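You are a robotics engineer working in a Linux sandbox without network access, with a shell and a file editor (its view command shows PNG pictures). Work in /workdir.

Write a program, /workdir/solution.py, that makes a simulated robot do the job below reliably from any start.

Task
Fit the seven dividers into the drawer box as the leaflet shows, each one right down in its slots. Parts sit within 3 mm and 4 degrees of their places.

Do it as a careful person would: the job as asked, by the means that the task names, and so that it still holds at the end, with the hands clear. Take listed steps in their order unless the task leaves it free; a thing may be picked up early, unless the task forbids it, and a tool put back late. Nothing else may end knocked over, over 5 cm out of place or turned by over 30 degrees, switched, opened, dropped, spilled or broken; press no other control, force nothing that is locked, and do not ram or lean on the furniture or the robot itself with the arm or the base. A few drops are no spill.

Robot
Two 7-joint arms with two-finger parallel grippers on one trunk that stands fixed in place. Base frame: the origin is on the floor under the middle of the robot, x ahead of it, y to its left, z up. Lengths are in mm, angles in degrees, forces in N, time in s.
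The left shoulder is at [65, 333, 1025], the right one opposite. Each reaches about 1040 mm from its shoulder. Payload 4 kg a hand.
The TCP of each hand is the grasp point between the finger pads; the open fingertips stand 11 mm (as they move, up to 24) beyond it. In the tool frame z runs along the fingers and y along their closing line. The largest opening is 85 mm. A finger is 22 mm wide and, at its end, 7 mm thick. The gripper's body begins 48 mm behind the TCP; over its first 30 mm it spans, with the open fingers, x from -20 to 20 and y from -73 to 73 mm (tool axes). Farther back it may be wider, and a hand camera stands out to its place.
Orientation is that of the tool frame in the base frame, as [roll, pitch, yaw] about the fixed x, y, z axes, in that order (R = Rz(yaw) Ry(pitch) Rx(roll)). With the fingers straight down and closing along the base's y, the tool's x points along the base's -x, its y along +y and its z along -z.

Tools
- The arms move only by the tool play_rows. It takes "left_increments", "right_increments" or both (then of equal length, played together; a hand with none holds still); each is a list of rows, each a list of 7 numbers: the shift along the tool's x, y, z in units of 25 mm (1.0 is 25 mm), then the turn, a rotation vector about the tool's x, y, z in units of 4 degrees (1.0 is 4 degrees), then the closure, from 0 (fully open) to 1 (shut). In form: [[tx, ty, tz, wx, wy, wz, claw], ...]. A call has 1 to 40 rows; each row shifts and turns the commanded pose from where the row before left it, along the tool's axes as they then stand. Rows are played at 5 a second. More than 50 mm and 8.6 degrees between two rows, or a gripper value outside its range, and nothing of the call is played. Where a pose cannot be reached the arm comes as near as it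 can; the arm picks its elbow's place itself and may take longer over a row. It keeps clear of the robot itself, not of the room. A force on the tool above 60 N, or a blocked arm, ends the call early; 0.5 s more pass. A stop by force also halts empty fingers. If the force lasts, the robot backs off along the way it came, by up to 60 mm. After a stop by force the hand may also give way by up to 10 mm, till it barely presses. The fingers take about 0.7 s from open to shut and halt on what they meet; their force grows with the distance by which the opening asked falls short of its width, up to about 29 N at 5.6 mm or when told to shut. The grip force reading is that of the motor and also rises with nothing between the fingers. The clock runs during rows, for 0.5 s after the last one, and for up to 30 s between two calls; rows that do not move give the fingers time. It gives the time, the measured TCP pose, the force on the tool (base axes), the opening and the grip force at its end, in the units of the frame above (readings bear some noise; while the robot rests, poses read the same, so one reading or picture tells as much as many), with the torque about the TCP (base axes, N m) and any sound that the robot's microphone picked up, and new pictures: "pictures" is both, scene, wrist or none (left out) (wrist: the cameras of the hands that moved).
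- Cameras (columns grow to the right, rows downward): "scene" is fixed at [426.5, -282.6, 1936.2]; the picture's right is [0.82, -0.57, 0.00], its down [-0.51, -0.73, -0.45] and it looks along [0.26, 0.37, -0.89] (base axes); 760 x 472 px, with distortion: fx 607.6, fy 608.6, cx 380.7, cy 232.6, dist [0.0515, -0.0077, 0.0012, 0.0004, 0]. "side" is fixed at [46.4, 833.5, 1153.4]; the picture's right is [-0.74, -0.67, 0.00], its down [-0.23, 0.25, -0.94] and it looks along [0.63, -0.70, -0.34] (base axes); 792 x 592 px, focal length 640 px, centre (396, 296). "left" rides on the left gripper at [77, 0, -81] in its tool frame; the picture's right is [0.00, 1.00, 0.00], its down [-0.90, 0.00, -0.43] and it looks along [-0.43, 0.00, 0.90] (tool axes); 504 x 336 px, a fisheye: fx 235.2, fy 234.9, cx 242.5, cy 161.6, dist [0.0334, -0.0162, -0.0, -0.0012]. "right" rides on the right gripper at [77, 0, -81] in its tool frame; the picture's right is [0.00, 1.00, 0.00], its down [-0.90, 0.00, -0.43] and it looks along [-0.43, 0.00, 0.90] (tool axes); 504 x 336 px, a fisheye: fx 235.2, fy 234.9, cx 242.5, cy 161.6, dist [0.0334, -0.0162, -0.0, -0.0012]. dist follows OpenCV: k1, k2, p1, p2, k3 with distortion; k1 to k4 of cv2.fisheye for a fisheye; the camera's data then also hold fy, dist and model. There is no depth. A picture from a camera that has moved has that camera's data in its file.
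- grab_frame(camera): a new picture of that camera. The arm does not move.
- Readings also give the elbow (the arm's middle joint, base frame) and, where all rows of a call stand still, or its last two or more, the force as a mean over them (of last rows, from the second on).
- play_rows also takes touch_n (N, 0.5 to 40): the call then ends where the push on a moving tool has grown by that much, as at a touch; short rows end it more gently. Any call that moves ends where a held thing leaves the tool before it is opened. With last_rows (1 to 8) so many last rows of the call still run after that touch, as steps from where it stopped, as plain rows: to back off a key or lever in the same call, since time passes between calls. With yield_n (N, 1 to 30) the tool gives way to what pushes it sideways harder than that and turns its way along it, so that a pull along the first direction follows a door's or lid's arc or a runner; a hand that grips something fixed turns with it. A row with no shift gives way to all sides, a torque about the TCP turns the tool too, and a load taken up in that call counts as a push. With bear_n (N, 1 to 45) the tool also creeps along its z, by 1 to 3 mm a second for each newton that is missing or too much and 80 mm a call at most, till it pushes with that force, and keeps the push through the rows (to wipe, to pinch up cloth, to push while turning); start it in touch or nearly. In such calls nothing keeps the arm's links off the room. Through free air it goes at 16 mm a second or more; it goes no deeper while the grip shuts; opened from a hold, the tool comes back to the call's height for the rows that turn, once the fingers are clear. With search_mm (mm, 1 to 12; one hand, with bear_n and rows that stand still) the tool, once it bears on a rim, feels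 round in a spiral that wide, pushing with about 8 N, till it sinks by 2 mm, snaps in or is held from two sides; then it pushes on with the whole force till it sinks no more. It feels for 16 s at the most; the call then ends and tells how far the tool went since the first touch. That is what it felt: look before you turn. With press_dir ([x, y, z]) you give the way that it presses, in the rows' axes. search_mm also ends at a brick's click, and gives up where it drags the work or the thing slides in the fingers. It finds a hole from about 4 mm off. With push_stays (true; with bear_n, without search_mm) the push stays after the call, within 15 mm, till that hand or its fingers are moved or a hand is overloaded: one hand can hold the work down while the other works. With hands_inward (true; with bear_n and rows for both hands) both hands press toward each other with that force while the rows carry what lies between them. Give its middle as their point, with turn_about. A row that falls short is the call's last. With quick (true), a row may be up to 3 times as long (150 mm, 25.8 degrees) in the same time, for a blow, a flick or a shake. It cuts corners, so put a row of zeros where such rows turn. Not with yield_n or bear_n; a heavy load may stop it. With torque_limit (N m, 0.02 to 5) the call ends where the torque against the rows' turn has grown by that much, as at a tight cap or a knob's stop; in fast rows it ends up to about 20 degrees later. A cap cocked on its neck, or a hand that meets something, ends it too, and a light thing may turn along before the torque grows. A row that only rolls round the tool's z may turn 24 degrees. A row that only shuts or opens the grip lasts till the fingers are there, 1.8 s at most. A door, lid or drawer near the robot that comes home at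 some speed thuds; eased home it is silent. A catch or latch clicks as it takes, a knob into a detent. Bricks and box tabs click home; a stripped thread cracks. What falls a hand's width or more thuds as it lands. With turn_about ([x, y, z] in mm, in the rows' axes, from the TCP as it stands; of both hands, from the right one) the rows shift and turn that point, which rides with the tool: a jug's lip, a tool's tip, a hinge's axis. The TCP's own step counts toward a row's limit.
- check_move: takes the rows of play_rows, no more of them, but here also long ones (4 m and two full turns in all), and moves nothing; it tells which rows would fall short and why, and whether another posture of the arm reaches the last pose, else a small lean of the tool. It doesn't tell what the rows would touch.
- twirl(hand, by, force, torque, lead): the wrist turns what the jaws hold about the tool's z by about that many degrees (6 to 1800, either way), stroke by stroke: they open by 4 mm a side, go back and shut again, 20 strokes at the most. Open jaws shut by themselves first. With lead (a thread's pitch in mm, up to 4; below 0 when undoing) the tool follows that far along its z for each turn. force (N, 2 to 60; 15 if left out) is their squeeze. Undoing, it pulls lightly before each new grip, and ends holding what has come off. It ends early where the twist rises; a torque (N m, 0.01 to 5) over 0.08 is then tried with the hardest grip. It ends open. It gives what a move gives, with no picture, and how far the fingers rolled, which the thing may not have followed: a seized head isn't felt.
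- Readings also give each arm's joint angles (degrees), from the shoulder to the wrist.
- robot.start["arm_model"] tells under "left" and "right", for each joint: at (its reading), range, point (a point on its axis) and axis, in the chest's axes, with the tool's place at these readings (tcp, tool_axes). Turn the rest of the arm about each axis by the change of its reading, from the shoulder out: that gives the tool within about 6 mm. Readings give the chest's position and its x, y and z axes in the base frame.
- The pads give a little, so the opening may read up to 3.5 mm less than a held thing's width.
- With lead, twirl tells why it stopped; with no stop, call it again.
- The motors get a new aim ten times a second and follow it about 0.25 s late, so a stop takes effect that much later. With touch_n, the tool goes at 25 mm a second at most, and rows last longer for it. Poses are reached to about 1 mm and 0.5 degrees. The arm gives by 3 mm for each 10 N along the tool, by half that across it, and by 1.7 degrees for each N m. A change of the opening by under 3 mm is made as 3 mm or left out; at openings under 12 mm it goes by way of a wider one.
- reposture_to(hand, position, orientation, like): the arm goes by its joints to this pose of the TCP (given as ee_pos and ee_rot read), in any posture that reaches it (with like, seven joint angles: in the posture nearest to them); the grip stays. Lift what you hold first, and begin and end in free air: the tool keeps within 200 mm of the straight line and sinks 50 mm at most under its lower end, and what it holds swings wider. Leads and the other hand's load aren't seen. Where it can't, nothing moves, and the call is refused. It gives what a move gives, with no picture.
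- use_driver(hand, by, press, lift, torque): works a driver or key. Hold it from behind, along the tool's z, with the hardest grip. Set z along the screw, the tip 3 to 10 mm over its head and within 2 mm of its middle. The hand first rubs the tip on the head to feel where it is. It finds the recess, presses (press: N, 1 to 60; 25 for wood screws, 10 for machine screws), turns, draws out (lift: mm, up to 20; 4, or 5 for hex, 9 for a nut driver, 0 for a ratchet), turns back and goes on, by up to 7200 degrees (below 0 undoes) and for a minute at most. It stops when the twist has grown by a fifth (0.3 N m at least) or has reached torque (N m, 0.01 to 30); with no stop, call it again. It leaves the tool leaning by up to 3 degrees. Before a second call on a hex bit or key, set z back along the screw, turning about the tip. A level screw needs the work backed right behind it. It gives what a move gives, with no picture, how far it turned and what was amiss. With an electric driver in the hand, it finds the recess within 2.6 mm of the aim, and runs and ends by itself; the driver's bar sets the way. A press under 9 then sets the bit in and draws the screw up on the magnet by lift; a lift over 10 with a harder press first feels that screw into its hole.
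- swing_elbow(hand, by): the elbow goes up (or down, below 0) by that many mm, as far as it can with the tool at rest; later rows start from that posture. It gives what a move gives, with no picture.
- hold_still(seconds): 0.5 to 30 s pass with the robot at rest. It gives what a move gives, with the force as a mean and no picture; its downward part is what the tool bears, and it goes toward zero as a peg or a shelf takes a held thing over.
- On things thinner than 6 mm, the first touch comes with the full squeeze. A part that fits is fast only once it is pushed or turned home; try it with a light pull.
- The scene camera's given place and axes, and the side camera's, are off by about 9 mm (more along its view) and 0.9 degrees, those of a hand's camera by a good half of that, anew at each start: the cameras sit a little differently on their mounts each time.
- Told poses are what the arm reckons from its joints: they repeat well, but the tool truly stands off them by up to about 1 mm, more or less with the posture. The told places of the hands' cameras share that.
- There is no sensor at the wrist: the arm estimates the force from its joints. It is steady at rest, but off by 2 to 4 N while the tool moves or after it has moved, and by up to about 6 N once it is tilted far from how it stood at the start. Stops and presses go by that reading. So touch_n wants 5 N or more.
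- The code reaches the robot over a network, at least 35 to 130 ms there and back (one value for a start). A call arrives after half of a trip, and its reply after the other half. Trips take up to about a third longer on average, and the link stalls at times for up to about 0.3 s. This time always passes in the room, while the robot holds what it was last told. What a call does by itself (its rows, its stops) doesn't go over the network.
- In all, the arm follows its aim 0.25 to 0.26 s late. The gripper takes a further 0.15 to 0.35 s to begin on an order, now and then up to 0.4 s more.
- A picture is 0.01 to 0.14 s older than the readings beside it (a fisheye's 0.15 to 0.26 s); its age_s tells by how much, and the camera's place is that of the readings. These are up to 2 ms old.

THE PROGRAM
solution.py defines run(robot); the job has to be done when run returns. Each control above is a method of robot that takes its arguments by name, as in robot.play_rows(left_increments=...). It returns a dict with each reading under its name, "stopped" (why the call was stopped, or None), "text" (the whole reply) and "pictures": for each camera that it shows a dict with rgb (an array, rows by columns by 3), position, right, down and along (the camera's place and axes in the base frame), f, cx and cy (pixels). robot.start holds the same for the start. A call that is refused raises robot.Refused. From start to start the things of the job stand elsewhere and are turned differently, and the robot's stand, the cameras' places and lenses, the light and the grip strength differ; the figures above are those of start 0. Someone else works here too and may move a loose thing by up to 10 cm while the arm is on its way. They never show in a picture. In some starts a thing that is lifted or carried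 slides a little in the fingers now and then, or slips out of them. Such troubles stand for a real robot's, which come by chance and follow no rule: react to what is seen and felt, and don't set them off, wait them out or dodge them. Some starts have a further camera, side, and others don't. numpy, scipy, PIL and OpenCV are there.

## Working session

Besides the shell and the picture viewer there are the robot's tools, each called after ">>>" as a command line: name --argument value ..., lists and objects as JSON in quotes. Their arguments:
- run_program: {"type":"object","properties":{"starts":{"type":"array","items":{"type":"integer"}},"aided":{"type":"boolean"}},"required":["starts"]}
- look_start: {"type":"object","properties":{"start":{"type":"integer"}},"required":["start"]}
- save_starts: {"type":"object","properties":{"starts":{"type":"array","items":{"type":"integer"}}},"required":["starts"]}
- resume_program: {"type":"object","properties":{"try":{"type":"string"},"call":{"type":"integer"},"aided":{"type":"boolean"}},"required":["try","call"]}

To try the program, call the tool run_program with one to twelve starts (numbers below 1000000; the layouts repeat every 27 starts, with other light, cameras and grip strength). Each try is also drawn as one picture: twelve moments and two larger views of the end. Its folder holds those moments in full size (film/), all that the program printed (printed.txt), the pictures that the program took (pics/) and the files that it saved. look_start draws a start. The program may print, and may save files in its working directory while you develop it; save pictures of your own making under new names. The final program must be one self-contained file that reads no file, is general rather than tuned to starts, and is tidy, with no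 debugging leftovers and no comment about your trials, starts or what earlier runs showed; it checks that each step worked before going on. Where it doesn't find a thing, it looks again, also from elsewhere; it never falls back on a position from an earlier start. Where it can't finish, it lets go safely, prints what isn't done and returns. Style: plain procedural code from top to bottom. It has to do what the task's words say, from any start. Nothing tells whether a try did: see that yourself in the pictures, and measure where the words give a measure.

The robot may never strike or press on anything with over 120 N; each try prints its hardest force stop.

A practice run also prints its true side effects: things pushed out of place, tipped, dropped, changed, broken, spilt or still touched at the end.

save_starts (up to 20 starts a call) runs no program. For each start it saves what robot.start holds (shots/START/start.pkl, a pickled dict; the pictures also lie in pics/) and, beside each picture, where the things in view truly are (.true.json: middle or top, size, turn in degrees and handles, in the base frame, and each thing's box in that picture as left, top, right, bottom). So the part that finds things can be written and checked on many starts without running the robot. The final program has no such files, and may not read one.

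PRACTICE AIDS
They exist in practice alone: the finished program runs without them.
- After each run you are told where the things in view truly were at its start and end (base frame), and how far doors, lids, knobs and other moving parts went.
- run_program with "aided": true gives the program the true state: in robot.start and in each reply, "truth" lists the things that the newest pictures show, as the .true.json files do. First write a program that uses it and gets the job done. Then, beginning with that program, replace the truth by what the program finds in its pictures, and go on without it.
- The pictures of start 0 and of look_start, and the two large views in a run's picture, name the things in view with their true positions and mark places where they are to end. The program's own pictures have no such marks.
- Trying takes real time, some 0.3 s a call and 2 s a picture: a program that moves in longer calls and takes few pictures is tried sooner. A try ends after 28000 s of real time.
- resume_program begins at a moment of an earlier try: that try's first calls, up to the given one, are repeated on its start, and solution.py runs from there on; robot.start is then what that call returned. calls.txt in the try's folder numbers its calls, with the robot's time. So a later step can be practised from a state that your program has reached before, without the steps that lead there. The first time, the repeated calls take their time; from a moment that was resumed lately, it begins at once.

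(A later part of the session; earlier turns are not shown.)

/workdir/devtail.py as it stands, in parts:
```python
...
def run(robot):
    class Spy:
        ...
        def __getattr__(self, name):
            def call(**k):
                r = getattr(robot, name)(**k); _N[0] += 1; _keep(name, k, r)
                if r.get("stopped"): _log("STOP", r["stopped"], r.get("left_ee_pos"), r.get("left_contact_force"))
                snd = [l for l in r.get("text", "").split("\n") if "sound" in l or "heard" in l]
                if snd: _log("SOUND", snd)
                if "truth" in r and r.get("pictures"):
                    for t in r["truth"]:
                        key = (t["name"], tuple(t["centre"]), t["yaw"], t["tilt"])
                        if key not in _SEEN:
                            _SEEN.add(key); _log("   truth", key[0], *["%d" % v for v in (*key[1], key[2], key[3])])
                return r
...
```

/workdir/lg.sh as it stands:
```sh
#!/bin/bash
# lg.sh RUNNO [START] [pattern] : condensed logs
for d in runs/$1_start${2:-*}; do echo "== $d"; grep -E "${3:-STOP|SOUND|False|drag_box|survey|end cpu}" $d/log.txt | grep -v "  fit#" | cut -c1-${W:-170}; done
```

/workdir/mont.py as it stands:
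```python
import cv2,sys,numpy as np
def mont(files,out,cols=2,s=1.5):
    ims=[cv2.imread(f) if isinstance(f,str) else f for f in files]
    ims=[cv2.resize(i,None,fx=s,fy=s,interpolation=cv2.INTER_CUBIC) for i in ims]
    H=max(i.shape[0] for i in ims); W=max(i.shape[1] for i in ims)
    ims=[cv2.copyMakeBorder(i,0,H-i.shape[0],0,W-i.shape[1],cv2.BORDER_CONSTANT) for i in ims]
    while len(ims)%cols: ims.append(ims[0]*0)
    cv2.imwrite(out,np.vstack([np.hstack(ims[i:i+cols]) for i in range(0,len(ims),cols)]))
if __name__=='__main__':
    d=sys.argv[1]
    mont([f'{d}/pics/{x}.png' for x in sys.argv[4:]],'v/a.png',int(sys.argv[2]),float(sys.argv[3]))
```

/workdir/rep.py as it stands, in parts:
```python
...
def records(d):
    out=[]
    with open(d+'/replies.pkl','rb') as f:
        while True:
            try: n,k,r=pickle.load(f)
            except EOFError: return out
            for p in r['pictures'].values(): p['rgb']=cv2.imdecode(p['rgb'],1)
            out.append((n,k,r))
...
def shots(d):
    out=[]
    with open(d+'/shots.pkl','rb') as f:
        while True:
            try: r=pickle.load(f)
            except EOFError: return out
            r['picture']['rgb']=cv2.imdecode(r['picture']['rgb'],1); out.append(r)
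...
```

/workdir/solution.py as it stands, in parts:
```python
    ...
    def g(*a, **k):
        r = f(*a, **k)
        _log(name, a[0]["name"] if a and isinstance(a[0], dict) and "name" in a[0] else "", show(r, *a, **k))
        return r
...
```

>>> run_program --starts '[1,2,4,5,6,7,8,10,11,17,20,25]' --aided true

```text
start 1: the program ran to its end; ended at 537 s after 229 calls; force stops 0; side effects: none; picture: runs/012_start1/film.png
truly, at the start (base frame, mm): drawer box middle [710.0, 261.0, 760.0], turned -93.0 degrees; dark long divider middle [757.0, 505.0, 755.0], turned 8.0 degrees; light long divider middle [751.0, 547.0, 755.0], turned 8.0 degrees; cross divider middle [708.0, -6.0, 755.0], turned -5.0 degrees; cross divider middle [701.0, -90.0, 755.0], turned -5.0 degrees; bridge divider middle [745.0, 588.0, 755.0], turned 8.0 degrees; dark short divider middle [698.0, -131.0, 755.0], turned -5.0 degrees; light short divider middle [705.0, -48.0, 755.0], turned -5.0 degrees; narrow divider holder middle [751.0, 547.0, 733.0], turned -82.0 degrees; wide divider holder middle [703.0, -69.0, 733.0], turned -95.0 degrees
truly, at the end (base frame, mm): drawer box middle [710.0, 261.0, 760.0], turned -93.0 degrees; dark long divider middle [666.0, 284.0, 749.0], turned -93.0 degrees; light long divider middle [741.0, 280.0, 749.0], turned -93.0 degrees; cross divider middle [716.0, 356.0, 749.0], turned -3.0 degrees; cross divider middle [708.0, 237.0, 749.0], turned -3.0 degrees; bridge divider middle [711.0, 397.0, 749.0], turned -3.0 degrees; dark short divider middle [633.0, 186.0, 749.0], turned -4.0 degrees; light short divider middle [777.0, 293.0, 749.0], turned -3.0 degrees; narrow divider holder middle [751.0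, 547.0, 733.0], turned -82.0 degrees
Not down: ['light long divider']

start 2: the program ran to its end; ended at 323 s after 120 calls; force stops 0; side effects: none; picture: runs/012_start2/film.png
truly, at the start (base frame, mm): drawer box middle [757.0, 239.0, 760.0], turned -79.0 degrees; dark long divider middle [751.0, 508.0, 755.0], turned 15.0 degrees; light long divider middle [740.0, 549.0, 755.0], turned 15.0 degrees; cross divider middle [679.0, -20.0, 755.0], turned -7.0 degrees; cross divider middle [669.0, -103.0, 755.0], turned -7.0 degrees; bridge divider middle [730.0, 589.0, 755.0], turned 15.0 degrees; dark short divider middle [664.0, -145.0, 755.0], turned -7.0 degrees; light short divider middle [674.0, -61.0, 755.0], turned -7.0 degrees
truly, at the end (base frame, mm): drawer box middle [757.0, 238.0, 760.0], turned -79.0 degrees; dark long divider middle [709.0, 250.0, 749.0], turned -79.0 degrees; light long divider middle [782.0, 265.0, 749.0], turned -79.0 degrees; cross divider middle [739.0, 333.0, 749.0], turned 11.0 degrees; cross divider middle [664.0, -103.0, 755.0], turned -8.0 degrees; bridge divider middle [730.0, 589.0, 755.0], turned 15.0 degrees; dark short divider middle [664.0, -145.0, 755.0], turned -7.0 degrees; light short divider middle [674.0, -61.0, 755.0], turned -7.0 degrees; wide divider holder middle [671.0, -82.0, 733.0], turned -97.0 degrees
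Not done: second cross divider

start 4: the program ran to its end; ended at 407 s after 157 calls; force stops 0; side effects: none; picture: runs/012_start4/film.png
truly, at the start (base frame, mm): drawer box middle [780.0, 249.0, 760.0], turned -101.0 degrees; dark long divider middle [720.0, 497.0, 755.0], turned -6.0 degrees; light long divider middle [725.0, 539.0, 755.0], turned -6.0 degrees; cross divider middle [658.0, -3.0, 755.0], turned 3.0 degrees; cross divider middle [663.0, -87.0, 755.0], turned 3.0 degrees; bridge divider middle [729.0, 581.0, 755.0], turned -6.0 degrees; dark short divider middle [665.0, -128.0, 755.0], turned 3.0 degrees; light short divider middle [661.0, -45.0, 755.0], turned 3.0 degrees; wide divider holder middle [662.0, -66.0, 733.0], turned -87.0 degrees; narrow divider holder middle [725.0, 539.0, 733.0], turned -96.0 degrees
truly, at the end (base frame, mm): drawer box middle [732.0, 250.0, 760.0], turned -100.0 degrees; dark long divider middle [692.0, 278.0, 749.0], turned -100.0 degrees; light long divider middle [765.0, 265.0, 749.0], turned -100.0 degrees; cross divider middle [749.0, 344.0, 749.0], turned -10.0 degrees; cross divider middle [728.0, 226.0, 749.0], turned -10.0 degrees; bridge divider middle [675.0, 310.0, 761.0], turned -9.0 degrees; dark short divider middle [665.0, -129.0, 755.0], turned 3.0 degrees; light short divider middle [661.0, -45.0, 755.0], turned 3.0 degrees; wide divider holder middle [662.0, -66.0, 733.0], turned -87.0 degrees; narrow divider holder middle [724.0, 539.0, 733.0], turned -96.0 degrees; drawer leaflet middle [1080.0, 357.0, 853.0], turned -94.0 degrees
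Not done: bridge divider

start 5: the program crashed; ended at 42 s after 10 calls; force stops 0; side effects: none; picture: runs/012_start5/film.png
truly, at the start (base frame, mm): drawer box middle [728.0, 232.0, 760.0], turned -97.0 degrees; dark long divider middle [754.0, 526.0, 755.0], turned 20.0 degrees; light long divider middle [740.0, 565.0, 755.0], turned 20.0 degrees; cross divider middle [713.0, -33.0, 755.0], turned 3.0 degrees; cross divider middle [718.0, -117.0, 755.0], turned 3.0 degrees; bridge divider middle [726.0, 605.0, 755.0], turned 20.0 degrees; dark short divider middle [721.0, -159.0, 755.0], turned 3.0 degrees; light short divider middle [716.0, -75.0, 755.0], turned 3.0 degrees
truly, at the end (base frame, mm): drawer box middle [728.0, 232.0, 760.0], turned -97.0 degrees; dark long divider middle [754.0, 526.0, 755.0], turned 20.0 degrees; light long divider middle [740.0, 565.0, 755.0], turned 20.0 degrees; cross divider middle [713.0, -33.0, 755.0], turned 3.0 degrees; cross divider middle [718.0, -117.0, 755.0], turned 3.0 degrees; bridge divider middle [726.0, 605.0, 755.0], turned 20.0 degrees; dark short divider middle [721.0, -159.0, 755.0], turned 3.0 degrees; light short divider middle [716.0, -75.0, 755.0], turned 3.0 degrees; narrow divider holder middle [740.0, 565.0, 733.0], turned -70.0 degrees; drawer leaflet middle [1154.0, 182.0, 853.0], turned -88.0 degrees; wide divider holder middle [717.0, -96.0, 733.0], turned -87.0 degrees; pizza box left back ear middle [794.0, 119.0, 486.0], turned to 0.0 degrees (shut 90.0, open 0.0)
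truly, parts that move: pizza box left back ear turns from 90 (shut) to 0 (open) degrees: 0 at the start, 0 to 0 on the way, 0 at the end
Traceback (most recent call last):
  File "solution.py", line 1068, in run
    try: _run(Spy())
         ~~~~^^^^^^^
  File "solution.py", line 963, in run
    if not survey():
           ~~~~~~^^
  File "solution.py", line 1014, in g
    r = f(*a, **k)
  File "solution.py", line 622, in survey
    S["calibrated"] = calibrate(shots[0])
                      ~~~~~~~~~^^^^^^^^^^
  File "solution.py", line 607, in calibrate
    shots.append(look_from(within_reach(hand_pose(box["T"][:3, 3] + (dx, dy, 180), yaw, tilt))))
                 ~~~~~~~~~^^^^^^^^^^^^^^^^^^^^^^^^^^^^^^^^^^^^^^^^^^^^^^^^^^^^^^^^^^^^^^^^^^^^^
  File "solution.py", line 281, in look_from
    travel(pose, hand, picture=True)
    ~~~~~~^^^^^^^^^^^^^^^^^^^^^^^^^^
  File "solution.py", line 250, in travel
    return move(goal, hand, **options)
  File "solution.py", line 240, in move
    return play(poses, hand, **options)
  File "solution.py", line 217, in play
    S["reply"] = S["robot"].play_rows(**{hand + "_increments": rows[i:i + 40]}, **wanted, **options)
                 ~~~~~~~~~~~~~~~~~~~~^^^^^^^^^^^^^^^^^^^^^^^^^^^^^^^^^^^^^^^^^^^^^^^^^^^^^^^^^^^^^^^
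  File "solution.py", line 1062, in call
    key = (t["name"], tuple(t["centre"]), t["yaw"], t["tilt"])
                                          ~^^^^^^^
KeyError: 'yaw'

start 6: the program ran to its end; ended at 568 s after 229 calls; force stops 0; side effects: none; picture: runs/012_start6/film.png
truly, at the start (base frame, mm): drawer box middle [797.0, 228.0, 760.0], turned -173.0 degrees; dark long divider middle [753.0, 519.0, 755.0], turned 1.0 degrees; light long divider middle [752.0, 561.0, 755.0], turned 1.0 degrees; cross divider middle [698.0, 6.0, 755.0], turned -3.0 degrees; cross divider middle [694.0, -78.0, 755.0], turned -3.0 degrees; bridge divider middle [752.0, 603.0, 755.0], turned 1.0 degrees; dark short divider middle [692.0, -120.0, 755.0], turned -3.0 degrees; light short divider middle [696.0, -36.0, 755.0], turned -3.0 degrees; wide divider holder middle [695.0, -57.0, 733.0], turned -93.0 degrees
truly, at the end (base frame, mm): drawer box middle [708.0, 246.0, 760.0], turned -90.0 degrees; dark long divider middle [664.0, 267.0, 749.0], turned -90.0 degrees; light long divider middle [739.0, 267.0, 749.0], turned -90.0 degrees; cross divider middle [708.0, 342.0, 749.0], turned 0.0 degrees; cross divider middle [708.0, 222.0, 749.0], turned 0.0 degrees; bridge divider middle [701.0, 382.0, 749.0], turned 0.0 degrees; dark short divider middle [637.0, 167.0, 749.0], turned 0.0 degrees; light short divider middle [774.0, 282.0, 749.0], turned 0.0 degrees; narrow divider holder middle [752.0, 561.0, 733.0], turned -89.0 degrees
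Not down: []

start 7: the program ran to its end; ended at 536 s after 221 calls; force stops 0; side effects: none; picture: runs/012_start7/film.png
truly, at the start (base frame, mm): drawer box middle [739.0, 239.0, 760.0], turned -85.0 degrees; dark long divider middle [714.0, 491.0, 755.0], turned -4.0 degrees; light long divider middle [717.0, 533.0, 755.0], turned -4.0 degrees; cross divider middle [716.0, -24.0, 755.0], turned 4.0 degrees; cross divider middle [722.0, -108.0, 755.0], turned 4.0 degrees; bridge divider middle [719.0, 575.0, 755.0], turned -4.0 degrees; dark short divider middle [725.0, -150.0, 755.0], turned 4.0 degrees; light short divider middle [719.0, -66.0, 755.0], turned 4.0 degrees; wide divider holder middle [720.0, -87.0, 733.0], turned -86.0 degrees
truly, at the end (base frame, mm): drawer box middle [739.0, 238.0, 760.0], turned -85.0 degrees; dark long divider middle [693.0, 255.0, 749.0], turned -85.0 degrees; light long divider middle [768.0, 261.0, 749.0], turned -85.0 degrees; cross divider middle [732.0, 333.0, 749.0], turned 5.0 degrees; cross divider middle [741.0, 214.0, 749.0], turned 5.0 degrees; bridge divider middle [721.0, 373.0, 749.0], turned 5.0 degrees; dark short divider middle [674.0, 153.0, 749.0], turned 5.0 degrees; light short divider middle [801.0, 279.0, 749.0], turned 5.0 degrees; narrow divider holder middle [717.0, 533.0, 733.0], turned -94.0 degrees
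Not down: []

start 8: the program ran to its end; ended at 546 s after 225 calls; force stops 0; side effects: none; picture: runs/012_start8/film.png
truly, at the start (base frame, mm): drawer box middle [751.0, 262.0, 760.0], turned -101.0 degrees; dark long divider middle [737.0, 515.0, 755.0], turned 8.0 degrees; light long divider middle [731.0, 557.0, 755.0], turned 8.0 degrees; cross divider middle [708.0, -7.0, 755.0], turned 1.0 degrees; cross divider middle [710.0, -91.0, 755.0], turned 1.0 degrees; bridge divider middle [725.0, 598.0, 755.0], turned 8.0 degrees; dark short divider middle [710.0, -133.0, 755.0], turned 1.0 degrees; light short divider middle [709.0, -49.0, 755.0], turned 1.0 degrees; wide divider holder middle [709.0, -70.0, 733.0], turned -89.0 degrees
truly, at the end (base frame, mm): drawer box middle [715.0, 257.0, 760.0], turned -88.0 degrees; dark long divider middle [670.0, 276.0, 749.0], turned -88.0 degrees; light long divider middle [745.0, 279.0, 749.0], turned -88.0 degrees; cross divider middle [712.0, 353.0, 749.0], turned 2.0 degrees; cross divider middle [716.0, 233.0, 749.0], turned 2.0 degrees; bridge divider middle [704.0, 393.0, 749.0], turned 2.0 degrees; dark short divider middle [647.0, 175.0, 749.0], turned 2.0 degrees; light short divider middle [779.0, 295.0, 749.0], turned 2.0 degrees; narrow divider holder middle [731.0, 557.0, 733.0], turned -82.0 degrees
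Not down: []

start 10: the program ran to its end; ended at 522 s after 214 calls; force stops 0; side effects: none; picture: runs/012_start10/film.png
truly, at the start (base frame, mm): drawer box middle [685.0, 261.0, 760.0], turned -91.0 degrees; dark long divider middle [714.0, 514.0, 755.0], turned 1.0 degrees; light long divider middle [714.0, 556.0, 755.0], turned 1.0 degrees; cross divider middle [679.0, 0.0, 755.0], turned 18.0 degrees; cross divider middle [704.0, -80.0, 755.0], turned 18.0 degrees; bridge divider middle [713.0, 598.0, 755.0], turned 1.0 degrees; dark short divider middle [717.0, -120.0, 755.0], turned 18.0 degrees; light short divider middle [691.0, -40.0, 755.0], turned 18.0 degrees; narrow divider holder middle [714.0, 556.0, 733.0], turned -89.0 degrees; wide divider holder middle [698.0, -60.0, 733.0], turned -72.0 degrees
truly, at the end (base frame, mm): drawer box middle [685.0, 261.0, 760.0], turned -91.0 degrees; dark long divider middle [640.0, 282.0, 749.0], turned -91.0 degrees; light long divider middle [715.0, 281.0, 749.0], turned -91.0 degrees; cross divider middle [687.0, 357.0, 749.0], turned -1.0 degrees; cross divider middle [684.0, 237.0, 749.0], turned -1.0 degrees; bridge divider middle [681.0, 397.0, 749.0], turned -1.0 degrees; dark short divider middle [610.0, 183.0, 749.0], turned -2.0 degrees; light short divider middle [751.0, 295.0, 749.0], turned -1.0 degrees; narrow divider holder middle [714.0, 556.0, 733.0], turned -89.0 degrees
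Not down: ['light long divider']

start 11: the program ran to its end; ended at 381 s after 126 calls; force stops 0; side effects: none; picture: runs/012_start11/film.png
truly, at the start (base frame, mm): drawer box middle [749.0, 229.0, 760.0], turned 170.0 degrees; dark long divider middle [748.0, 520.0, 755.0], turned 3.0 degrees; light long divider middle [746.0, 562.0, 755.0], turned 3.0 degrees; cross divider middle [753.0, -8.0, 755.0], turned -27.0 degrees; cross divider middle [715.0, -83.0, 755.0], turned -27.0 degrees; bridge divider middle [744.0, 604.0, 755.0], turned 3.0 degrees; dark short divider middle [696.0, -120.0, 755.0], turned -27.0 degrees; light short divider middle [734.0, -45.0, 755.0], turned -27.0 degrees; wide divider holder middle [725.0, -64.0, 733.0], turned -117.0 degrees; narrow divider holder middle [746.0, 562.0, 733.0], turned -87.0 degrees
truly, at the end (base frame, mm): drawer box middle [706.0, 260.0, 760.0], turned -91.0 degrees; dark long divider middle [662.0, 281.0, 749.0], turned -91.0 degrees; light long divider middle [737.0, 280.0, 749.0], turned -91.0 degrees; cross divider middle [738.0, 205.0, 780.0], turned -122.0 degrees; cross divider middle [715.0, -83.0, 755.0], turned -27.0 degrees; bridge divider middle [744.0, 604.0, 755.0], turned 3.0 degrees; dark short divider middle [696.0, -120.0, 755.0], turned -27.0 degrees; light short divider middle [734.0, -46.0, 755.0], turned -27.0 degrees; wide divider holder middle [725.0, -64.0, 733.0], turned -117.0 degrees; narrow divider holder middle [746.0, 562.0, 733.0], turned -87.0 degrees
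Not done: first cross divider

start 17: the program ran to its end; ended at 445 s after 164 calls; force stops 0; side effects: none; picture: runs/012_start17/film.png
truly, at the start (base frame, mm): drawer box middle [729.0, 218.0, 760.0], turned 0.0 degrees; dark long divider middle [722.0, 555.0, 755.0], turned -14.0 degrees; light long divider middle [732.0, 596.0, 755.0], turned -14.0 degrees; cross divider middle [717.0, 33.0, 755.0], turned -12.0 degrees; cross divider middle [699.0, -49.0, 755.0], turned -12.0 degrees; bridge divider middle [743.0, 637.0, 755.0], turned -14.0 degrees; dark short divider middle [691.0, -90.0, 755.0], turned -12.0 degrees; light short divider middle [708.0, -8.0, 755.0], turned -12.0 degrees
truly, at the end (base frame, mm): drawer box middle [698.0, 269.0, 760.0], turned -21.0 degrees; dark long divider middle [662.0, 234.0, 749.0], turned -21.0 degrees; light long divider middle [689.0, 304.0, 749.0], turned -21.0 degrees; cross divider middle [608.0, 303.0, 749.0], turned 69.0 degrees; cross divider middle [697.0, -48.0, 755.0], turned -12.0 degrees; bridge divider middle [743.0, 637.0, 755.0], turned -14.0 degrees; dark short divider middle [691.0, -90.0, 755.0], turned -12.0 degrees; light short divider middle [708.0, -8.0, 755.0], turned -12.0 degrees; wide divider holder middle [704.0, -28.0, 733.0], turned -102.0 degrees
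Not done: second cross divider

start 20: the program ran to its end; ended at 672 s after 262 calls; force stops 0; side effects: none; picture: runs/012_start20/film.png
truly, at the start (base frame, mm): drawer box middle [780.0, 225.0, 760.0], turned 161.0 degrees; dark long divider middle [738.0, 495.0, 755.0], turned -9.0 degrees; light long divider middle [744.0, 536.0, 755.0], turned -9.0 degrees; cross divider middle [748.0, -35.0, 755.0], turned 1.0 degrees; cross divider middle [749.0, -119.0, 755.0], turned 1.0 degrees; bridge divider middle [751.0, 578.0, 755.0], turned -9.0 degrees; dark short divider middle [749.0, -161.0, 755.0], turned 1.0 degrees; light short divider middle [748.0, -77.0, 755.0], turned 1.0 degrees; narrow divider holder middle [744.0, 536.0, 733.0], turned -99.0 degrees
truly, at the end (base frame, mm): drawer box middle [652.0, 198.0, 760.0], turned -122.0 degrees; dark long divider middle [625.0, 240.0, 749.0], turned -122.0 degrees; light long divider middle [689.0, 200.0, 749.0], turned -122.0 degrees; cross divider middle [703.0, 280.0, 750.0], turned -32.0 degrees; cross divider middle [640.0, 178.0, 749.0], turned -32.0 degrees; bridge divider middle [718.0, 318.0, 749.0], turned -32.0 degrees; dark short divider middle [549.0, 169.0, 749.0], turned -32.0 degrees; light short divider middle [726.0, 194.0, 749.0], turned -32.0 degrees; narrow divider holder middle [744.0, 536.0, 733.0], turned -99.0 degrees
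Not down: ['dark long divider', 'dark short divider']

start 25: the program ran to its end; ended at 598 s after 255 calls; force stops 0; side effects: none; picture: runs/012_start25/film.png
truly, at the start (base frame, mm): drawer box middle [678.0, 234.0, 760.0], turned 90.0 degrees; dark long divider middle [740.0, 532.0, 755.0], turned -10.0 degrees; light long divider middle [748.0, 574.0, 755.0], turned -10.0 degrees; cross divider middle [684.0, -10.0, 755.0], turned -9.0 degrees; cross divider middle [672.0, -93.0, 755.0], turned -9.0 degrees; bridge divider middle [755.0, 615.0, 755.0], turned -10.0 degrees; dark short divider middle [665.0, -134.0, 755.0], turned -9.0 degrees; light short divider middle [678.0, -51.0, 755.0], turned -9.0 degrees; wide divider holder middle [675.0, -72.0, 733.0], turned -99.0 degrees
truly, at the end (base frame, mm): drawer box middle [657.0, 257.0, 760.0], turned -111.0 degrees; dark long divider middle [622.0, 293.0, 749.0], turned -112.0 degrees; light long divider middle [693.0, 265.0, 749.0], turned -111.0 degrees; cross divider middle [692.0, 346.0, 749.0], turned -21.0 degrees; cross divider middle [648.0, 234.0, 749.0], turned -21.0 degrees; bridge divider middle [700.0, 386.0, 749.0], turned -22.0 degrees; dark short divider middle [560.0, 210.0, 749.0], turned -21.0 degrees; light short divider middle [730.0, 267.0, 749.0], turned -21.0 degrees; narrow divider holder middle [749.0, 579.0, 733.0], turned -101.0 degrees
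Not down: []
```

```bash
cd /workdir; ./lg.sh 012
```

```text
== runs/012_start1
20|90| survey  True
229|537| end cpu 58
== runs/012_start10
20|92| survey  True
201|489| STOP stopped in row 15 (left hand): the force on the tool changed by as much as was asked; the commanded pose now lies on the row's line, as far along as the too
214|522| end cpu 58
== runs/012_start11
20|90| survey  True
32|126| drag_box  (np.False_, array([ 792.5,  265.5, -131.8]))
42|168| survey  True
55|210| drag_box  (True, array([706.2, 281.5, -91.4]))
122|367| sight first cross divider False 0.47 [-0.8  0.  61.   0.1 -6.7  0.2]
122|367| insert first cross divider False
126|376| STOP stopped in row 18 (left hand): the held thing left the tool; the commanded pose is now the measured one [649.8, 62.7, 999.0] [1.6, 4.0, -3.3]
126|380| end cpu 39
== runs/012_start17
20|90| survey  True
31|121| drag_box  (np.False_, array([681.9, 279.4, -24.2]))
41|162| survey  True
51|187| drag_box  (True, array([692.9, 273.5, -18.2]))
60|209| drag_box  (True, array([681.1, 279.5, -19.5]))
69|230| drag_box  (True, array([678.2, 276.3, -21.1]))
158|422| STOP stopped in row 6 (left hand): the held thing left the tool; the commanded pose is now the measured one [686.1, -46.6, 863.0] [-1.0, -0.4, 0.5]
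160|431| insert second cross divider False
164|445| end cpu 49
== runs/012_start2
20|98| survey  True
114|303| STOP stopped in row 5 (left hand): the held thing left the tool; the commanded pose is now the measured one [654.0, -102.7, 855.5] [-1.7, 1.3, -0.6]
115|309| insert second cross divider False
116|309| STOP stopped in row 2 (left hand): the arm was blocked (hand on the other arm); the commanded pose is now the measured one [676.7, -66.8, 854.4] [-1.1, 6.1, 1.9]
120|323| end cpu 34
== runs/012_start20
20|91| survey  True
33|132| drag_box  (np.False_, array([ 666.3,  226.6, -123.8]))
43|172| survey  True
53|204| drag_box  (np.False_, array([ 668.3,  224.7, -115.7]))
63|245| survey  True
262|672| end cpu 73
== runs/012_start25
20|91| survey  True
37|143| drag_box  (True, array([ 664.4,  276.7, -111.4]))
255|598| end cpu 59
== runs/012_start4
20|91| survey  True
31|121| drag_box  (True, array([ 736.2,  270.2, -100.1]))
153|394| sight bridge divider False 0.40 [-2.9 -0.4 62.7 -0.1  1.2  0.1]
153|394| insert bridge divider False
157|403| STOP stopped in row 16 (left hand): the held thing left the tool; the commanded pose is now the measured one [652.7, 98.9, 1000.5] [2.3, 1.2, -0.8]
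157|403| SOUND ['heard: thud']
157|407| end cpu 43
== runs/012_start5
10|37| end cpu 1
== runs/012_start6
20|90| survey  True
34|136| drag_box  (True, array([708.2, 265.6, -90.5]))
229|568| end cpu 59
== runs/012_start7
20|91| survey  True
221|536| end cpu 61
== runs/012_start8
20|96| survey  True
30|124| drag_box  (True, array([714.7, 277.1, -88.1]))
225|546| end cpu 59
```

```bash
cd /workdir
sed -i 's/for t in r\["truth"\]:/for t in [t for t in r["truth"] if "yaw" in t and "tilt" in t]:/' devtail.py
awk -F'|' '$1>=146' runs/012_start4/log.txt | cut -c1-150; awk -F'|' '$1>=115' runs/012_start11/log.txt | cut -c1-150; python3 - <<'EOF'
from mont import mont
import glob
mont([sorted(glob.glob('runs/012_start%d/fit*.jpg'%s))[-1] for s in (4,11)],'v/a.png',1,0.75)
import rep
for st,a,b in ((4,144,157),(11,113,126),(2,110,116),(17,154,160)):
    R=rep.records('runs/012_start%d'%st)
    print(st,[(i,R[i][2]['t'],R[i][2]['left_gripper_width'],R[i][2]['left_gripper_force']) for i in range(a,b+1) if 'left_gripper_width' in R[i][2]])
EOF
```

```text
146|379| pick bridge divider (True, array([ -5.7,   0.2, -24.7]), array([-29.,  55.,  -5.,  71., -16.,  34.,  44.]), 5.9)
152|394|    truth bridge divider 747 385 794 -10 1
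152|394|    truth narrow divider holder 724 539 733 -96 0
153|394|   fit#48 box 0.96 | [-0.2 -0.4  0.2  0.  -0.   0. ]
153|394|   fit#49 box 0.95 | [-1.5  1.2  1.3  0.4  0.3 -0.2]
153|394|   fit#50 box 0.96 bridge divi 0.40 | [-0. -0.  0.  0. -0.  0.] [-0.2  0.2  0.   0.   0.  -0. ] [ 0.5 -0.   0.  -0.   0.4 -0. ]
153|394| sight bridge divider False 0.40 [-2.9 -0.4 62.7 -0.1  1.2  0.1]
153|394| insert bridge divider False
155|397|    truth bridge divider 701 231 956 0 9
156|400|    truth bridge divider 702 500 955 0 10
157|403| STOP stopped in row 16 (left hand): the held thing left the tool; the commanded pose is now the measured one [652.7, 98.9, 1000.5] [2.3, 1.2,
157|403| SOUND ['heard: thud']
157|403|    truth bridge divider 676 310 762 -8 89
157|407| end cpu 43
115|352| pick first cross divider (True, array([-27.4,   0.2, -24.8]), array([22., 59., -8., 62., 10., 34., -4.]), 5.9)
121|367|    truth cross divider 709 356 800 -1 0
122|367|   fit#33 box 0.99 | [ 0.4  0.4  0.   0.  -0.   0. ]
122|367|   fit#34 box 0.96 | [ 1.1  1.8  1.3  0.3 -0.1 -0.1]
122|367|   fit#35 box 0.96 first cross 0.47 | [ 0. -0.  0.  0.  0. -0.] [ 0.2  0.2 -0.2  0.  -0.   0. ] [ 0.  -0.1 -0.4  0.1 -0.5 -0.1]
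122|367| sight first cross divider False 0.47 [-0.8  0.  61.   0.1 -6.7  0.2]
122|367| insert first cross divider False
124|370|    truth cross divider 710 229 962 0 10
125|373|    truth cross divider 710 499 962 0 10
126|376| STOP stopped in row 18 (left hand): the held thing left the tool; the commanded pose is now the measured one [649.8, 62.7, 999.0] [1.6, 4.0, 
126|376|    truth cross divider 736 203 783 -119 113
126|380| end cpu 39
4 [(144, 375.7, 26.0, 0.0), (145, 377.5, 5.9, 23.9), (146, 379.4, 5.9, 23.6), (147, 381.4, 5.9, 23.3), (148, 383.8, 5.9, 23.3), (149, 385.2, 5.9, 24.0), (150, 392.4, 5.9, 23.2), (151, 393.6, 5.9, 23.6), (154, 396.6, 5.9, 23.7), (155, 399.6, 5.9, 23.6), (156, 403.0, 5.9, 23.7), (157, 406.9, 0.0, 19.9)]
11 [(113, 348.1, 26.0, 0.1), (114, 349.9, 5.9, 39.5), (115, 351.9, 5.9, 39.5), (116, 353.9, 5.9, 39.7), (117, 357.8, 5.9, 39.4), (118, 359.2, 5.9, 38.9), (119, 366.0, 5.9, 39.2), (120, 367.2, 5.9, 39.2), (123, 370.4, 5.9, 39.6), (124, 373.0, 5.9, 38.9), (125, 376.4, 5.9, 39.5), (126, 380.5, 0.0, 32.7)]
2 [(110, 295.4, 26.1, 0.0), (111, 299.7, 26.1, 0.0), (112, 301.4, 6.0, 36.6), (113, 303.4, 6.0, 35.8), (114, 304.8, 0.0, 30.4), (115, 309.0, 0.0, 30.3), (116, 310.4, 0.0, 30.7)]
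17 [(154, 414.1, 26.1, 0.0), (155, 418.4, 26.1, 0.1), (156, 420.1, 6.0, 21.0), (157, 422.1, 6.0, 20.9), (158, 423.7, 0.0, 17.6), (159, 430.0, 0.0, 17.7), (160, 431.2, 0.0, 18.1)]
```

View /workdir/v/a.png

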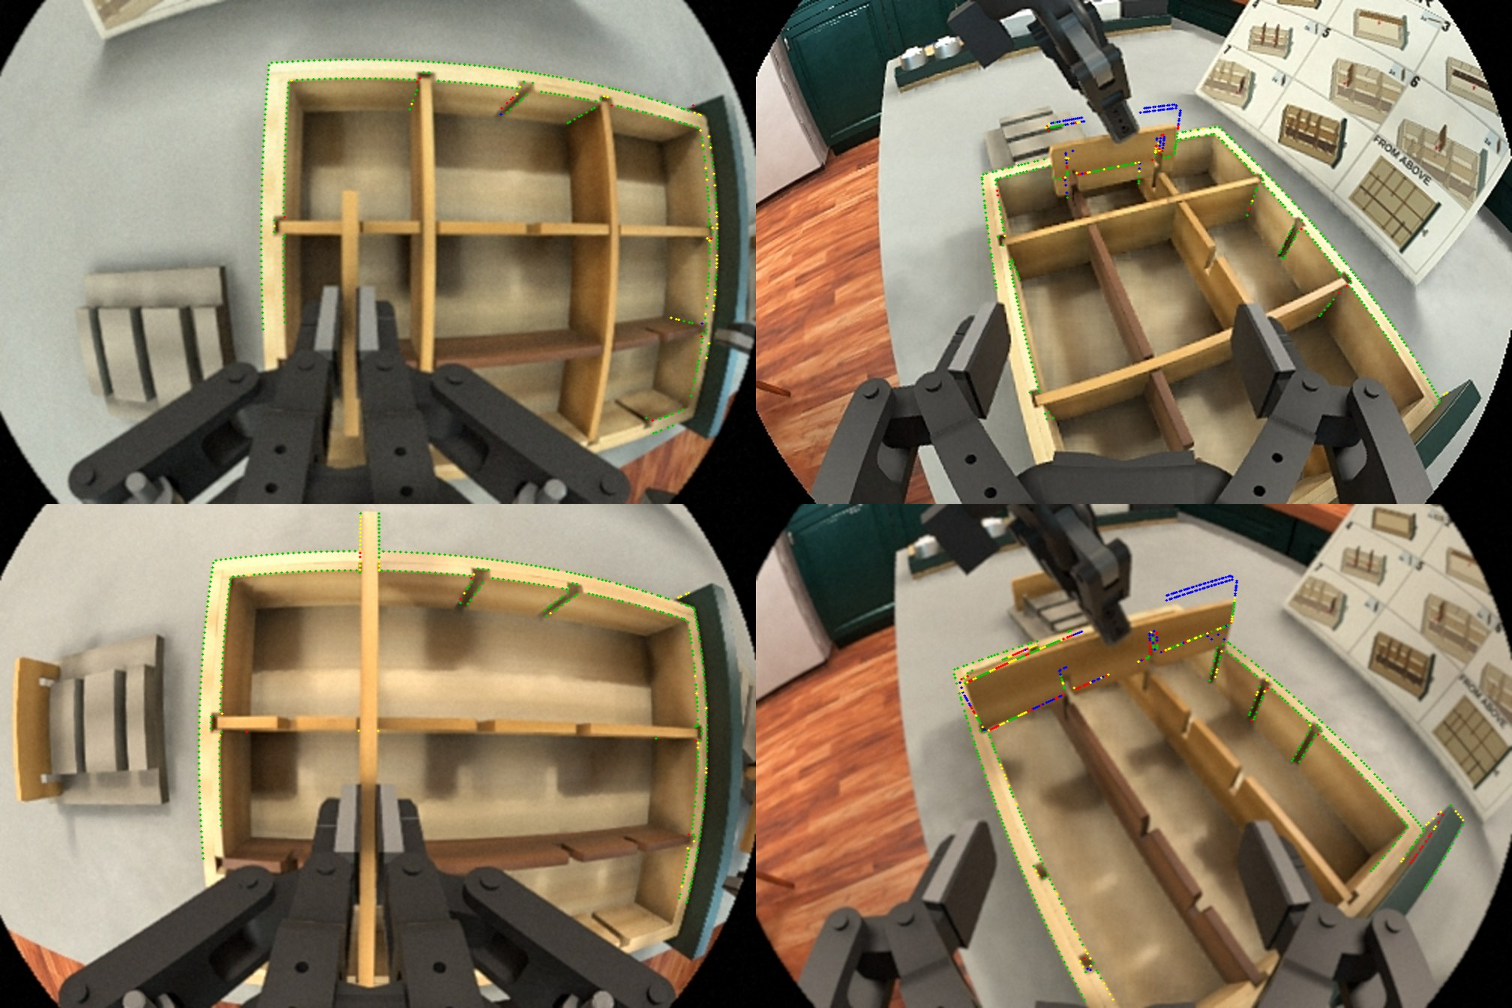

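```bash
cd /workdir; python3 - <<'EOF'
import rep
R=rep.records('runs/012_start4')
calls=[R[i][1] for i in (147,148,149)]
open('solution.py','w').write('''
CALLS=%r
def run(robot):
    for k in CALLS:
        rows=k["left_increments"]
        for i in range(0,len(rows),4):
            r=robot.play_rows(left_increments=rows[i:i+4],pictures="wrist")
            print(r["t"],r["left_ee_pos"],r["left_gripper_width"],r["stopped"],[(x["centre"],x["tilt"]) for x in r["truth"] if x["name"]=="bridge divider"])
    r=robot.hold_still(seconds=8); g=robot.grab_frame(camera="left")
    print(r["t"],r["left_ee_pos"],r["left_gripper_width"],[(x["centre"],x["tilt"]) for x in g["truth"] if x["name"]=="bridge divider"])
'''%calls)
EOF
```

```text
(no output)
```

>>> resume_program --try "runs/012_start4" --call 146 --aided true

```text
start 4: the program ran to its end; ended at 397 s after 8 calls; force stops 0; side effects: div bridge is still touched; picture: runs/013_start4/film.png
truly, at the start (base frame, mm): drawer box middle [780.0, 249.0, 760.0], turned -101.0 degrees; dark long divider middle [720.0, 497.0, 755.0], turned -6.0 degrees; light long divider middle [725.0, 539.0, 755.0], turned -6.0 degrees; cross divider middle [658.0, -3.0, 755.0], turned 3.0 degrees; cross divider middle [663.0, -87.0, 755.0], turned 3.0 degrees; bridge divider middle [729.0, 581.0, 755.0], turned -6.0 degrees; dark short divider middle [665.0, -128.0, 755.0], turned 3.0 degrees; light short divider middle [661.0, -45.0, 755.0], turned 3.0 degrees; wide divider holder middle [662.0, -66.0, 733.0], turned -87.0 degrees; narrow divider holder middle [725.0, 539.0, 733.0], turned -96.0 degrees
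truly, at the end (base frame, mm): drawer box middle [732.0, 250.0, 760.0], turned -100.0 degrees; dark long divider middle [692.0, 278.0, 749.0], turned -100.0 degrees; light long divider middle [765.0, 265.0, 749.0], turned -100.0 degrees; cross divider middle [749.0, 344.0, 749.0], turned -10.0 degrees; cross divider middle [728.0, 226.0, 749.0], turned -10.0 degrees; bridge divider middle [747.0, 385.0, 793.0], turned -10.0 degrees; dark short divider middle [665.0, -129.0, 755.0], turned 3.0 degrees; light short divider middle [661.0, -45.0, 755.0], turned 3.0 degrees; narrow divider holder middle [724.0, 539.0, 733.0], turned -96.0 degrees; drawer leaflet middle [1080.0, 357.0, 853.0], turned -94.0 degrees
380.8 [725.7, 581.7, 842.9] 5.9 None [([728.0, 582.0, 797.0], 1)]
382.0 [725.0, 581.6, 870.1] 5.9 None [([728.0, 582.0, 824.0], 1)]
384.1 [732.8, 500.7, 868.7] 5.9 None [([736.0, 501.0, 823.0], 1)]
385.5 [742.6, 392.4, 870.5] 5.9 None [([746.0, 392.0, 824.0], 1)]
387.1 [743.8, 385.0, 870.4] 5.9 None [([747.0, 385.0, 824.0], 1)]
388.5 [743.6, 384.9, 839.4] 5.9 None [([747.0, 385.0, 793.0], 1)]
397.1 [743.6, 384.9, 839.4] 5.9 [([747.0, 385.0, 793.0], 1)]
```

```bash
cd /workdir; cat > solution.py <<'EOF'
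def run(robot):
    r=robot.start; g=robot.grab_frame(camera="left")
    print(r["t"],r["left_ee_pos"],r["left_gripper_width"],[(x["centre"],x["tilt"]) for x in g["truth"] if x["name"]=="bridge divider"])
EOF
```

```text
(no output)
```

>>> resume_program --try "runs/012_start4" --call 146 --aided true

```text
start 4: the program ran to its end; ended at 380 s after 1 calls; force stops 0; side effects: div bridge is still touched; picture: runs/014_start4/film.png
truly, at the start (base frame, mm): drawer box middle [780.0, 249.0, 760.0], turned -101.0 degrees; dark long divider middle [720.0, 497.0, 755.0], turned -6.0 degrees; light long divider middle [725.0, 539.0, 755.0], turned -6.0 degrees; cross divider middle [658.0, -3.0, 755.0], turned 3.0 degrees; cross divider middle [663.0, -87.0, 755.0], turned 3.0 degrees; bridge divider middle [729.0, 581.0, 755.0], turned -6.0 degrees; dark short divider middle [665.0, -128.0, 755.0], turned 3.0 degrees; light short divider middle [661.0, -45.0, 755.0], turned 3.0 degrees; wide divider holder middle [662.0, -66.0, 733.0], turned -87.0 degrees; narrow divider holder middle [725.0, 539.0, 733.0], turned -96.0 degrees
truly, at the end (base frame, mm): drawer box middle [732.0, 250.0, 760.0], turned -100.0 degrees; dark long divider middle [692.0, 278.0, 749.0], turned -100.0 degrees; light long divider middle [765.0, 265.0, 749.0], turned -100.0 degrees; cross divider middle [749.0, 344.0, 749.0], turned -10.0 degrees; cross divider middle [728.0, 226.0, 749.0], turned -10.0 degrees; bridge divider middle [730.0, 582.0, 781.0], turned -6.0 degrees; dark short divider middle [665.0, -129.0, 755.0], turned 3.0 degrees; light short divider middle [661.0, -45.0, 755.0], turned 3.0 degrees; narrow divider holder middle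 [724.0, 539.0, 733.0], turned -96.0 degrees; drawer leaflet middle [1080.0, 357.0, 853.0], turned -94.0 degrees
379.4 [726.0, 581.8, 802.2] 5.9 [([730.0, 582.0, 781.0], 0)]
```

```bash
cd /workdir
for s in 1 10 20; do grep -A8 "| inspect" runs/012_start$s/log.txt | grep -v "end cpu" | awk '{printf "%s ", $0} END {print ""}' | tr -s ' '; done; awk -F'|' '$1>=196 && $1<=206' runs/012_start10/log.txt | grep -v "fit#" | cut -c1-120;  for s in 11 17 20; do echo == $s; awk -F'|' '$1>=20 && $1<=69' runs/012_start$s/log.txt | grep "plan_box\|drag_box\|fit#.* box\|truth drawer box" | cut -c1-110 | head -24; done
```

```text
228|532| inspect light long [ 0. 0.2 1.2 -0.2 -0.7 -0.1] 0.92 dark long d [-0.3 0.4 0.6 -0.1 -0.2 -0.1] 0.98 first cross [-0. -0.1 -0.8 0.1 0. -0. ] 0.99 second cros [-0.1 -0.3 0.1 -0.2 0.3 -0.1] 1.00 bridge divi [ 0.2 0. -0.4 0.2 0. 0.1] 0.99 light short [ 0. 0.1 -0.5 0.1 -0. -0.1] 0.99 dark short [ 0.2 -0.4 0.5 0.2 0.8 -0.1] 0.94 
213|516| inspect light long [-0. 0.1 0.9 -0. -1.1 -0.1] 0.95 dark long d [ 0.3 -0.2 0.4 -0.4 -0.1 -0.2] 0.97 first cross [-0.3 -0.1 -0.7 0.1 -0.1 0. ] 1.00 second cros [ 0. 0.2 -0.6 0. 0.1 -0. ] 1.00 bridge divi [ 0.1 0.1 -1. 0.3 -0.1 -0. ] 0.96 light short [ 0. -0.2 -1. 0.3 0.3 0.1] 0.99 dark short [-0.1 -0.1 0.6 -0. 0.3 -0. ] 0.76 
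261|666| inspect light long [-0. 0.3 -0.6 -0.1 -0.3 -0. ] 0.99 dark long d [ 0.2 0.4 1.9 -0.6 0. -0.2] 0.97 first cross [-0.2 -0. -1. -0.1 -0. -0. ] 0.97 second cros [-0.2 -0. -1. -0.3 0. -0.1] 1.00 bridge divi [ 0.1 0.4 -1.2 -0. 0.3 -0.1] 0.94 light short [ 0. -0.1 -1.3 0. -0. 0.1] 0.98 dark short [ 0.2 -0.1 1.9 -0.1 0.7 -0.1] 0.97 
197|487| settle  [-0.2 -0.2 52.8  0.2 -0.  -0.1]
199|489|    truth dark short divider 610 183 786 -1 0
200|489| sight dark short divider True 0.82 [ 0.3 -0.1 38.1  0.3  0.4 -0. ]
201|489| STOP stopped in row 15 (left hand): the force on the tool changed by as much as was asked; the commanded pose n
201|495| insert dark short divider True
== 11
20|90| plan_box  (22, array([769.8, 226.2, 170. ]), array([699.8, 286.2, -90. ]))
23|100|   fit#5 box 0.95 | [ 0.2 -0.6  0.3  0.  -0.  -0. ]
32|122|    truth drawer box 750 232 760 -145 0
32|126|   fit#6 box 0.25 | [-0.2  0.5 -0.   0.  -0.   0.1]
32|126| drag_box  (np.False_, array([ 792.5,  265.5, -131.8]))
35|138|   fit#7 box 0.94 | [ 0.  -0.3  0.2 -0.   0.   0. ]
42|168| plan_box  (16, array([ 766.5,  244.9, -144.8]), array([706.5, 284.9, -89.8]))
45|180|   fit#10 box 0.98 | [ 0.2  0.3  0.2  0.  -0.  -0.1]
55|205|    truth drawer box 706 260 760 -91 0
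55|210|   fit#11 box 0.96 | [ 0.2  0.3 -0.1 -0.   0.   0.2]
55|210| drag_box  (True, array([706.2, 281.5, -91.4]))
55|210| plan_box  (1, array([706.2, 281.5, -91.4]), array([706.2, 281.5, -91.4]))
67|242|   fit#13 box 0.95 | [-0.5  0.2  0.1  0.  -0.   0. ]
67|242|   fit#14 box 0.85 | [-0.7 -6.7  2.6 -1.3  0.2  0. ]
67|242|   fit#15 box 0.90 light long  0.86 | [-0.  -0.1 -0.   0.  -0.   0. ] [-0.2 -1.6 -0.5 -0.3 -0.   0. ] [
== 17
20|90| plan_box  (7, array([707.9, 218.4,  -0.5]), array([677.9, 278.4, -25.5]))
23|101|   fit#5 box 0.93 | [ 0.2 -0.2 -0.   0.   0.  -0.1]
31|118|    truth drawer box 717 265 760 -16 0
31|121|   fit#6 box 0.27 | [ 0.4  0.2 -0.   0.   0.   0.3]
31|121| drag_box  (np.False_, array([681.9, 279.4, -24.2]))
34|133|   fit#7 box 0.95 | [ 0.3 -0.4 -0.   0.   0.   0.1]
41|162| plan_box  (3, array([697.1, 271.3, -16.1]), array([677.1, 281.3, -26.1]))
44|171|   fit#10 box 0.94 | [-0.2  0.3  0.1 -0.   0.   0.1]
51|184|    truth drawer box 713 267 760 -18 0
51|187|   fit#11 box 0.93 | [ 0.4 -1.1 -0.3  0.   0.   1.9]
51|187| drag_box  (True, array([692.9, 273.5, -18.2]))
51|187| plan_box  (3, array([692.9, 273.5, -18.2]), array([672.9, 283.5, -23.2]))
53|193|   fit#12 box 0.95 | [-0.6  0.4  0.2 -0.   0.   0. ]
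60|206|    truth drawer box 701 273 760 -19 0
60|209|   fit#13 box 0.95 | [-0.6  0.3  0.2  0.   0.   0.2]
60|209| drag_box  (True, array([681.1, 279.5, -19.5]))
60|209| plan_box  (2, array([681.1, 279.5, -19.5]), array([671.1, 279.5, -24.5]))
62|214|   fit#14 box 0.91 | [ 0.6 -0.  -0.  -0.   0.   0.1]
69|228|    truth drawer box 698 269 760 -21 0
69|230|   fit#15 box 0.93 | [ 0.8 -0.5 -0.1  0.   0.   0.2]
69|230| drag_box  (True, array([678.2, 276.3, -21.1]))
69|230| plan_box  (2, array([678.2, 276.3, -21.1]), array([678.2, 286.3, -26.1]))
== 20
20|91| plan_box  (19, array([800. , 218.7, 160.6]), array([ 670. ,  238.7, -109.4]))
23|101|   fit#5 box 0.96 | [-0.2  0.  -0.  -0.  -0.   0. ]
33|128|    truth drawer box 648 203 760 -130 0
33|132|   fit#6 box 0.31 | [ 0.5 -0.5 -0.2 -0.   0.  -0.4]
33|132| drag_box  (np.False_, array([ 666.3,  226.6, -123.8]))
36|143|   fit#7 box 0.92 | [-0.2 -0.5 -0.   0.  -0.  -0.1]
43|172| plan_box  (5, array([ 660.8,  219.9, -129.9]), array([ 670.8,  239.9, -109.9]))
46|185|   fit#10 box 0.94 | [-0.1  0.2  0.2 -0.  -0.   0.1]
53|199|    truth drawer box 652 198 760 -122 0
53|204|   fit#11 box 0.31 | [ 0.2  0.2 -0.2 -0.   0.  -0.1]
53|204| drag_box  (np.False_, array([ 668.3,  224.7, -115.7]))
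56|215|   fit#12 box 0.92 | [ 0.1  0.4 -0.1  0.  -0.   0.2]
63|245| plan_box  (6, array([ 662.5,  216.7, -122. ]), array([ 672.5,  236.7, -107. ]))
```

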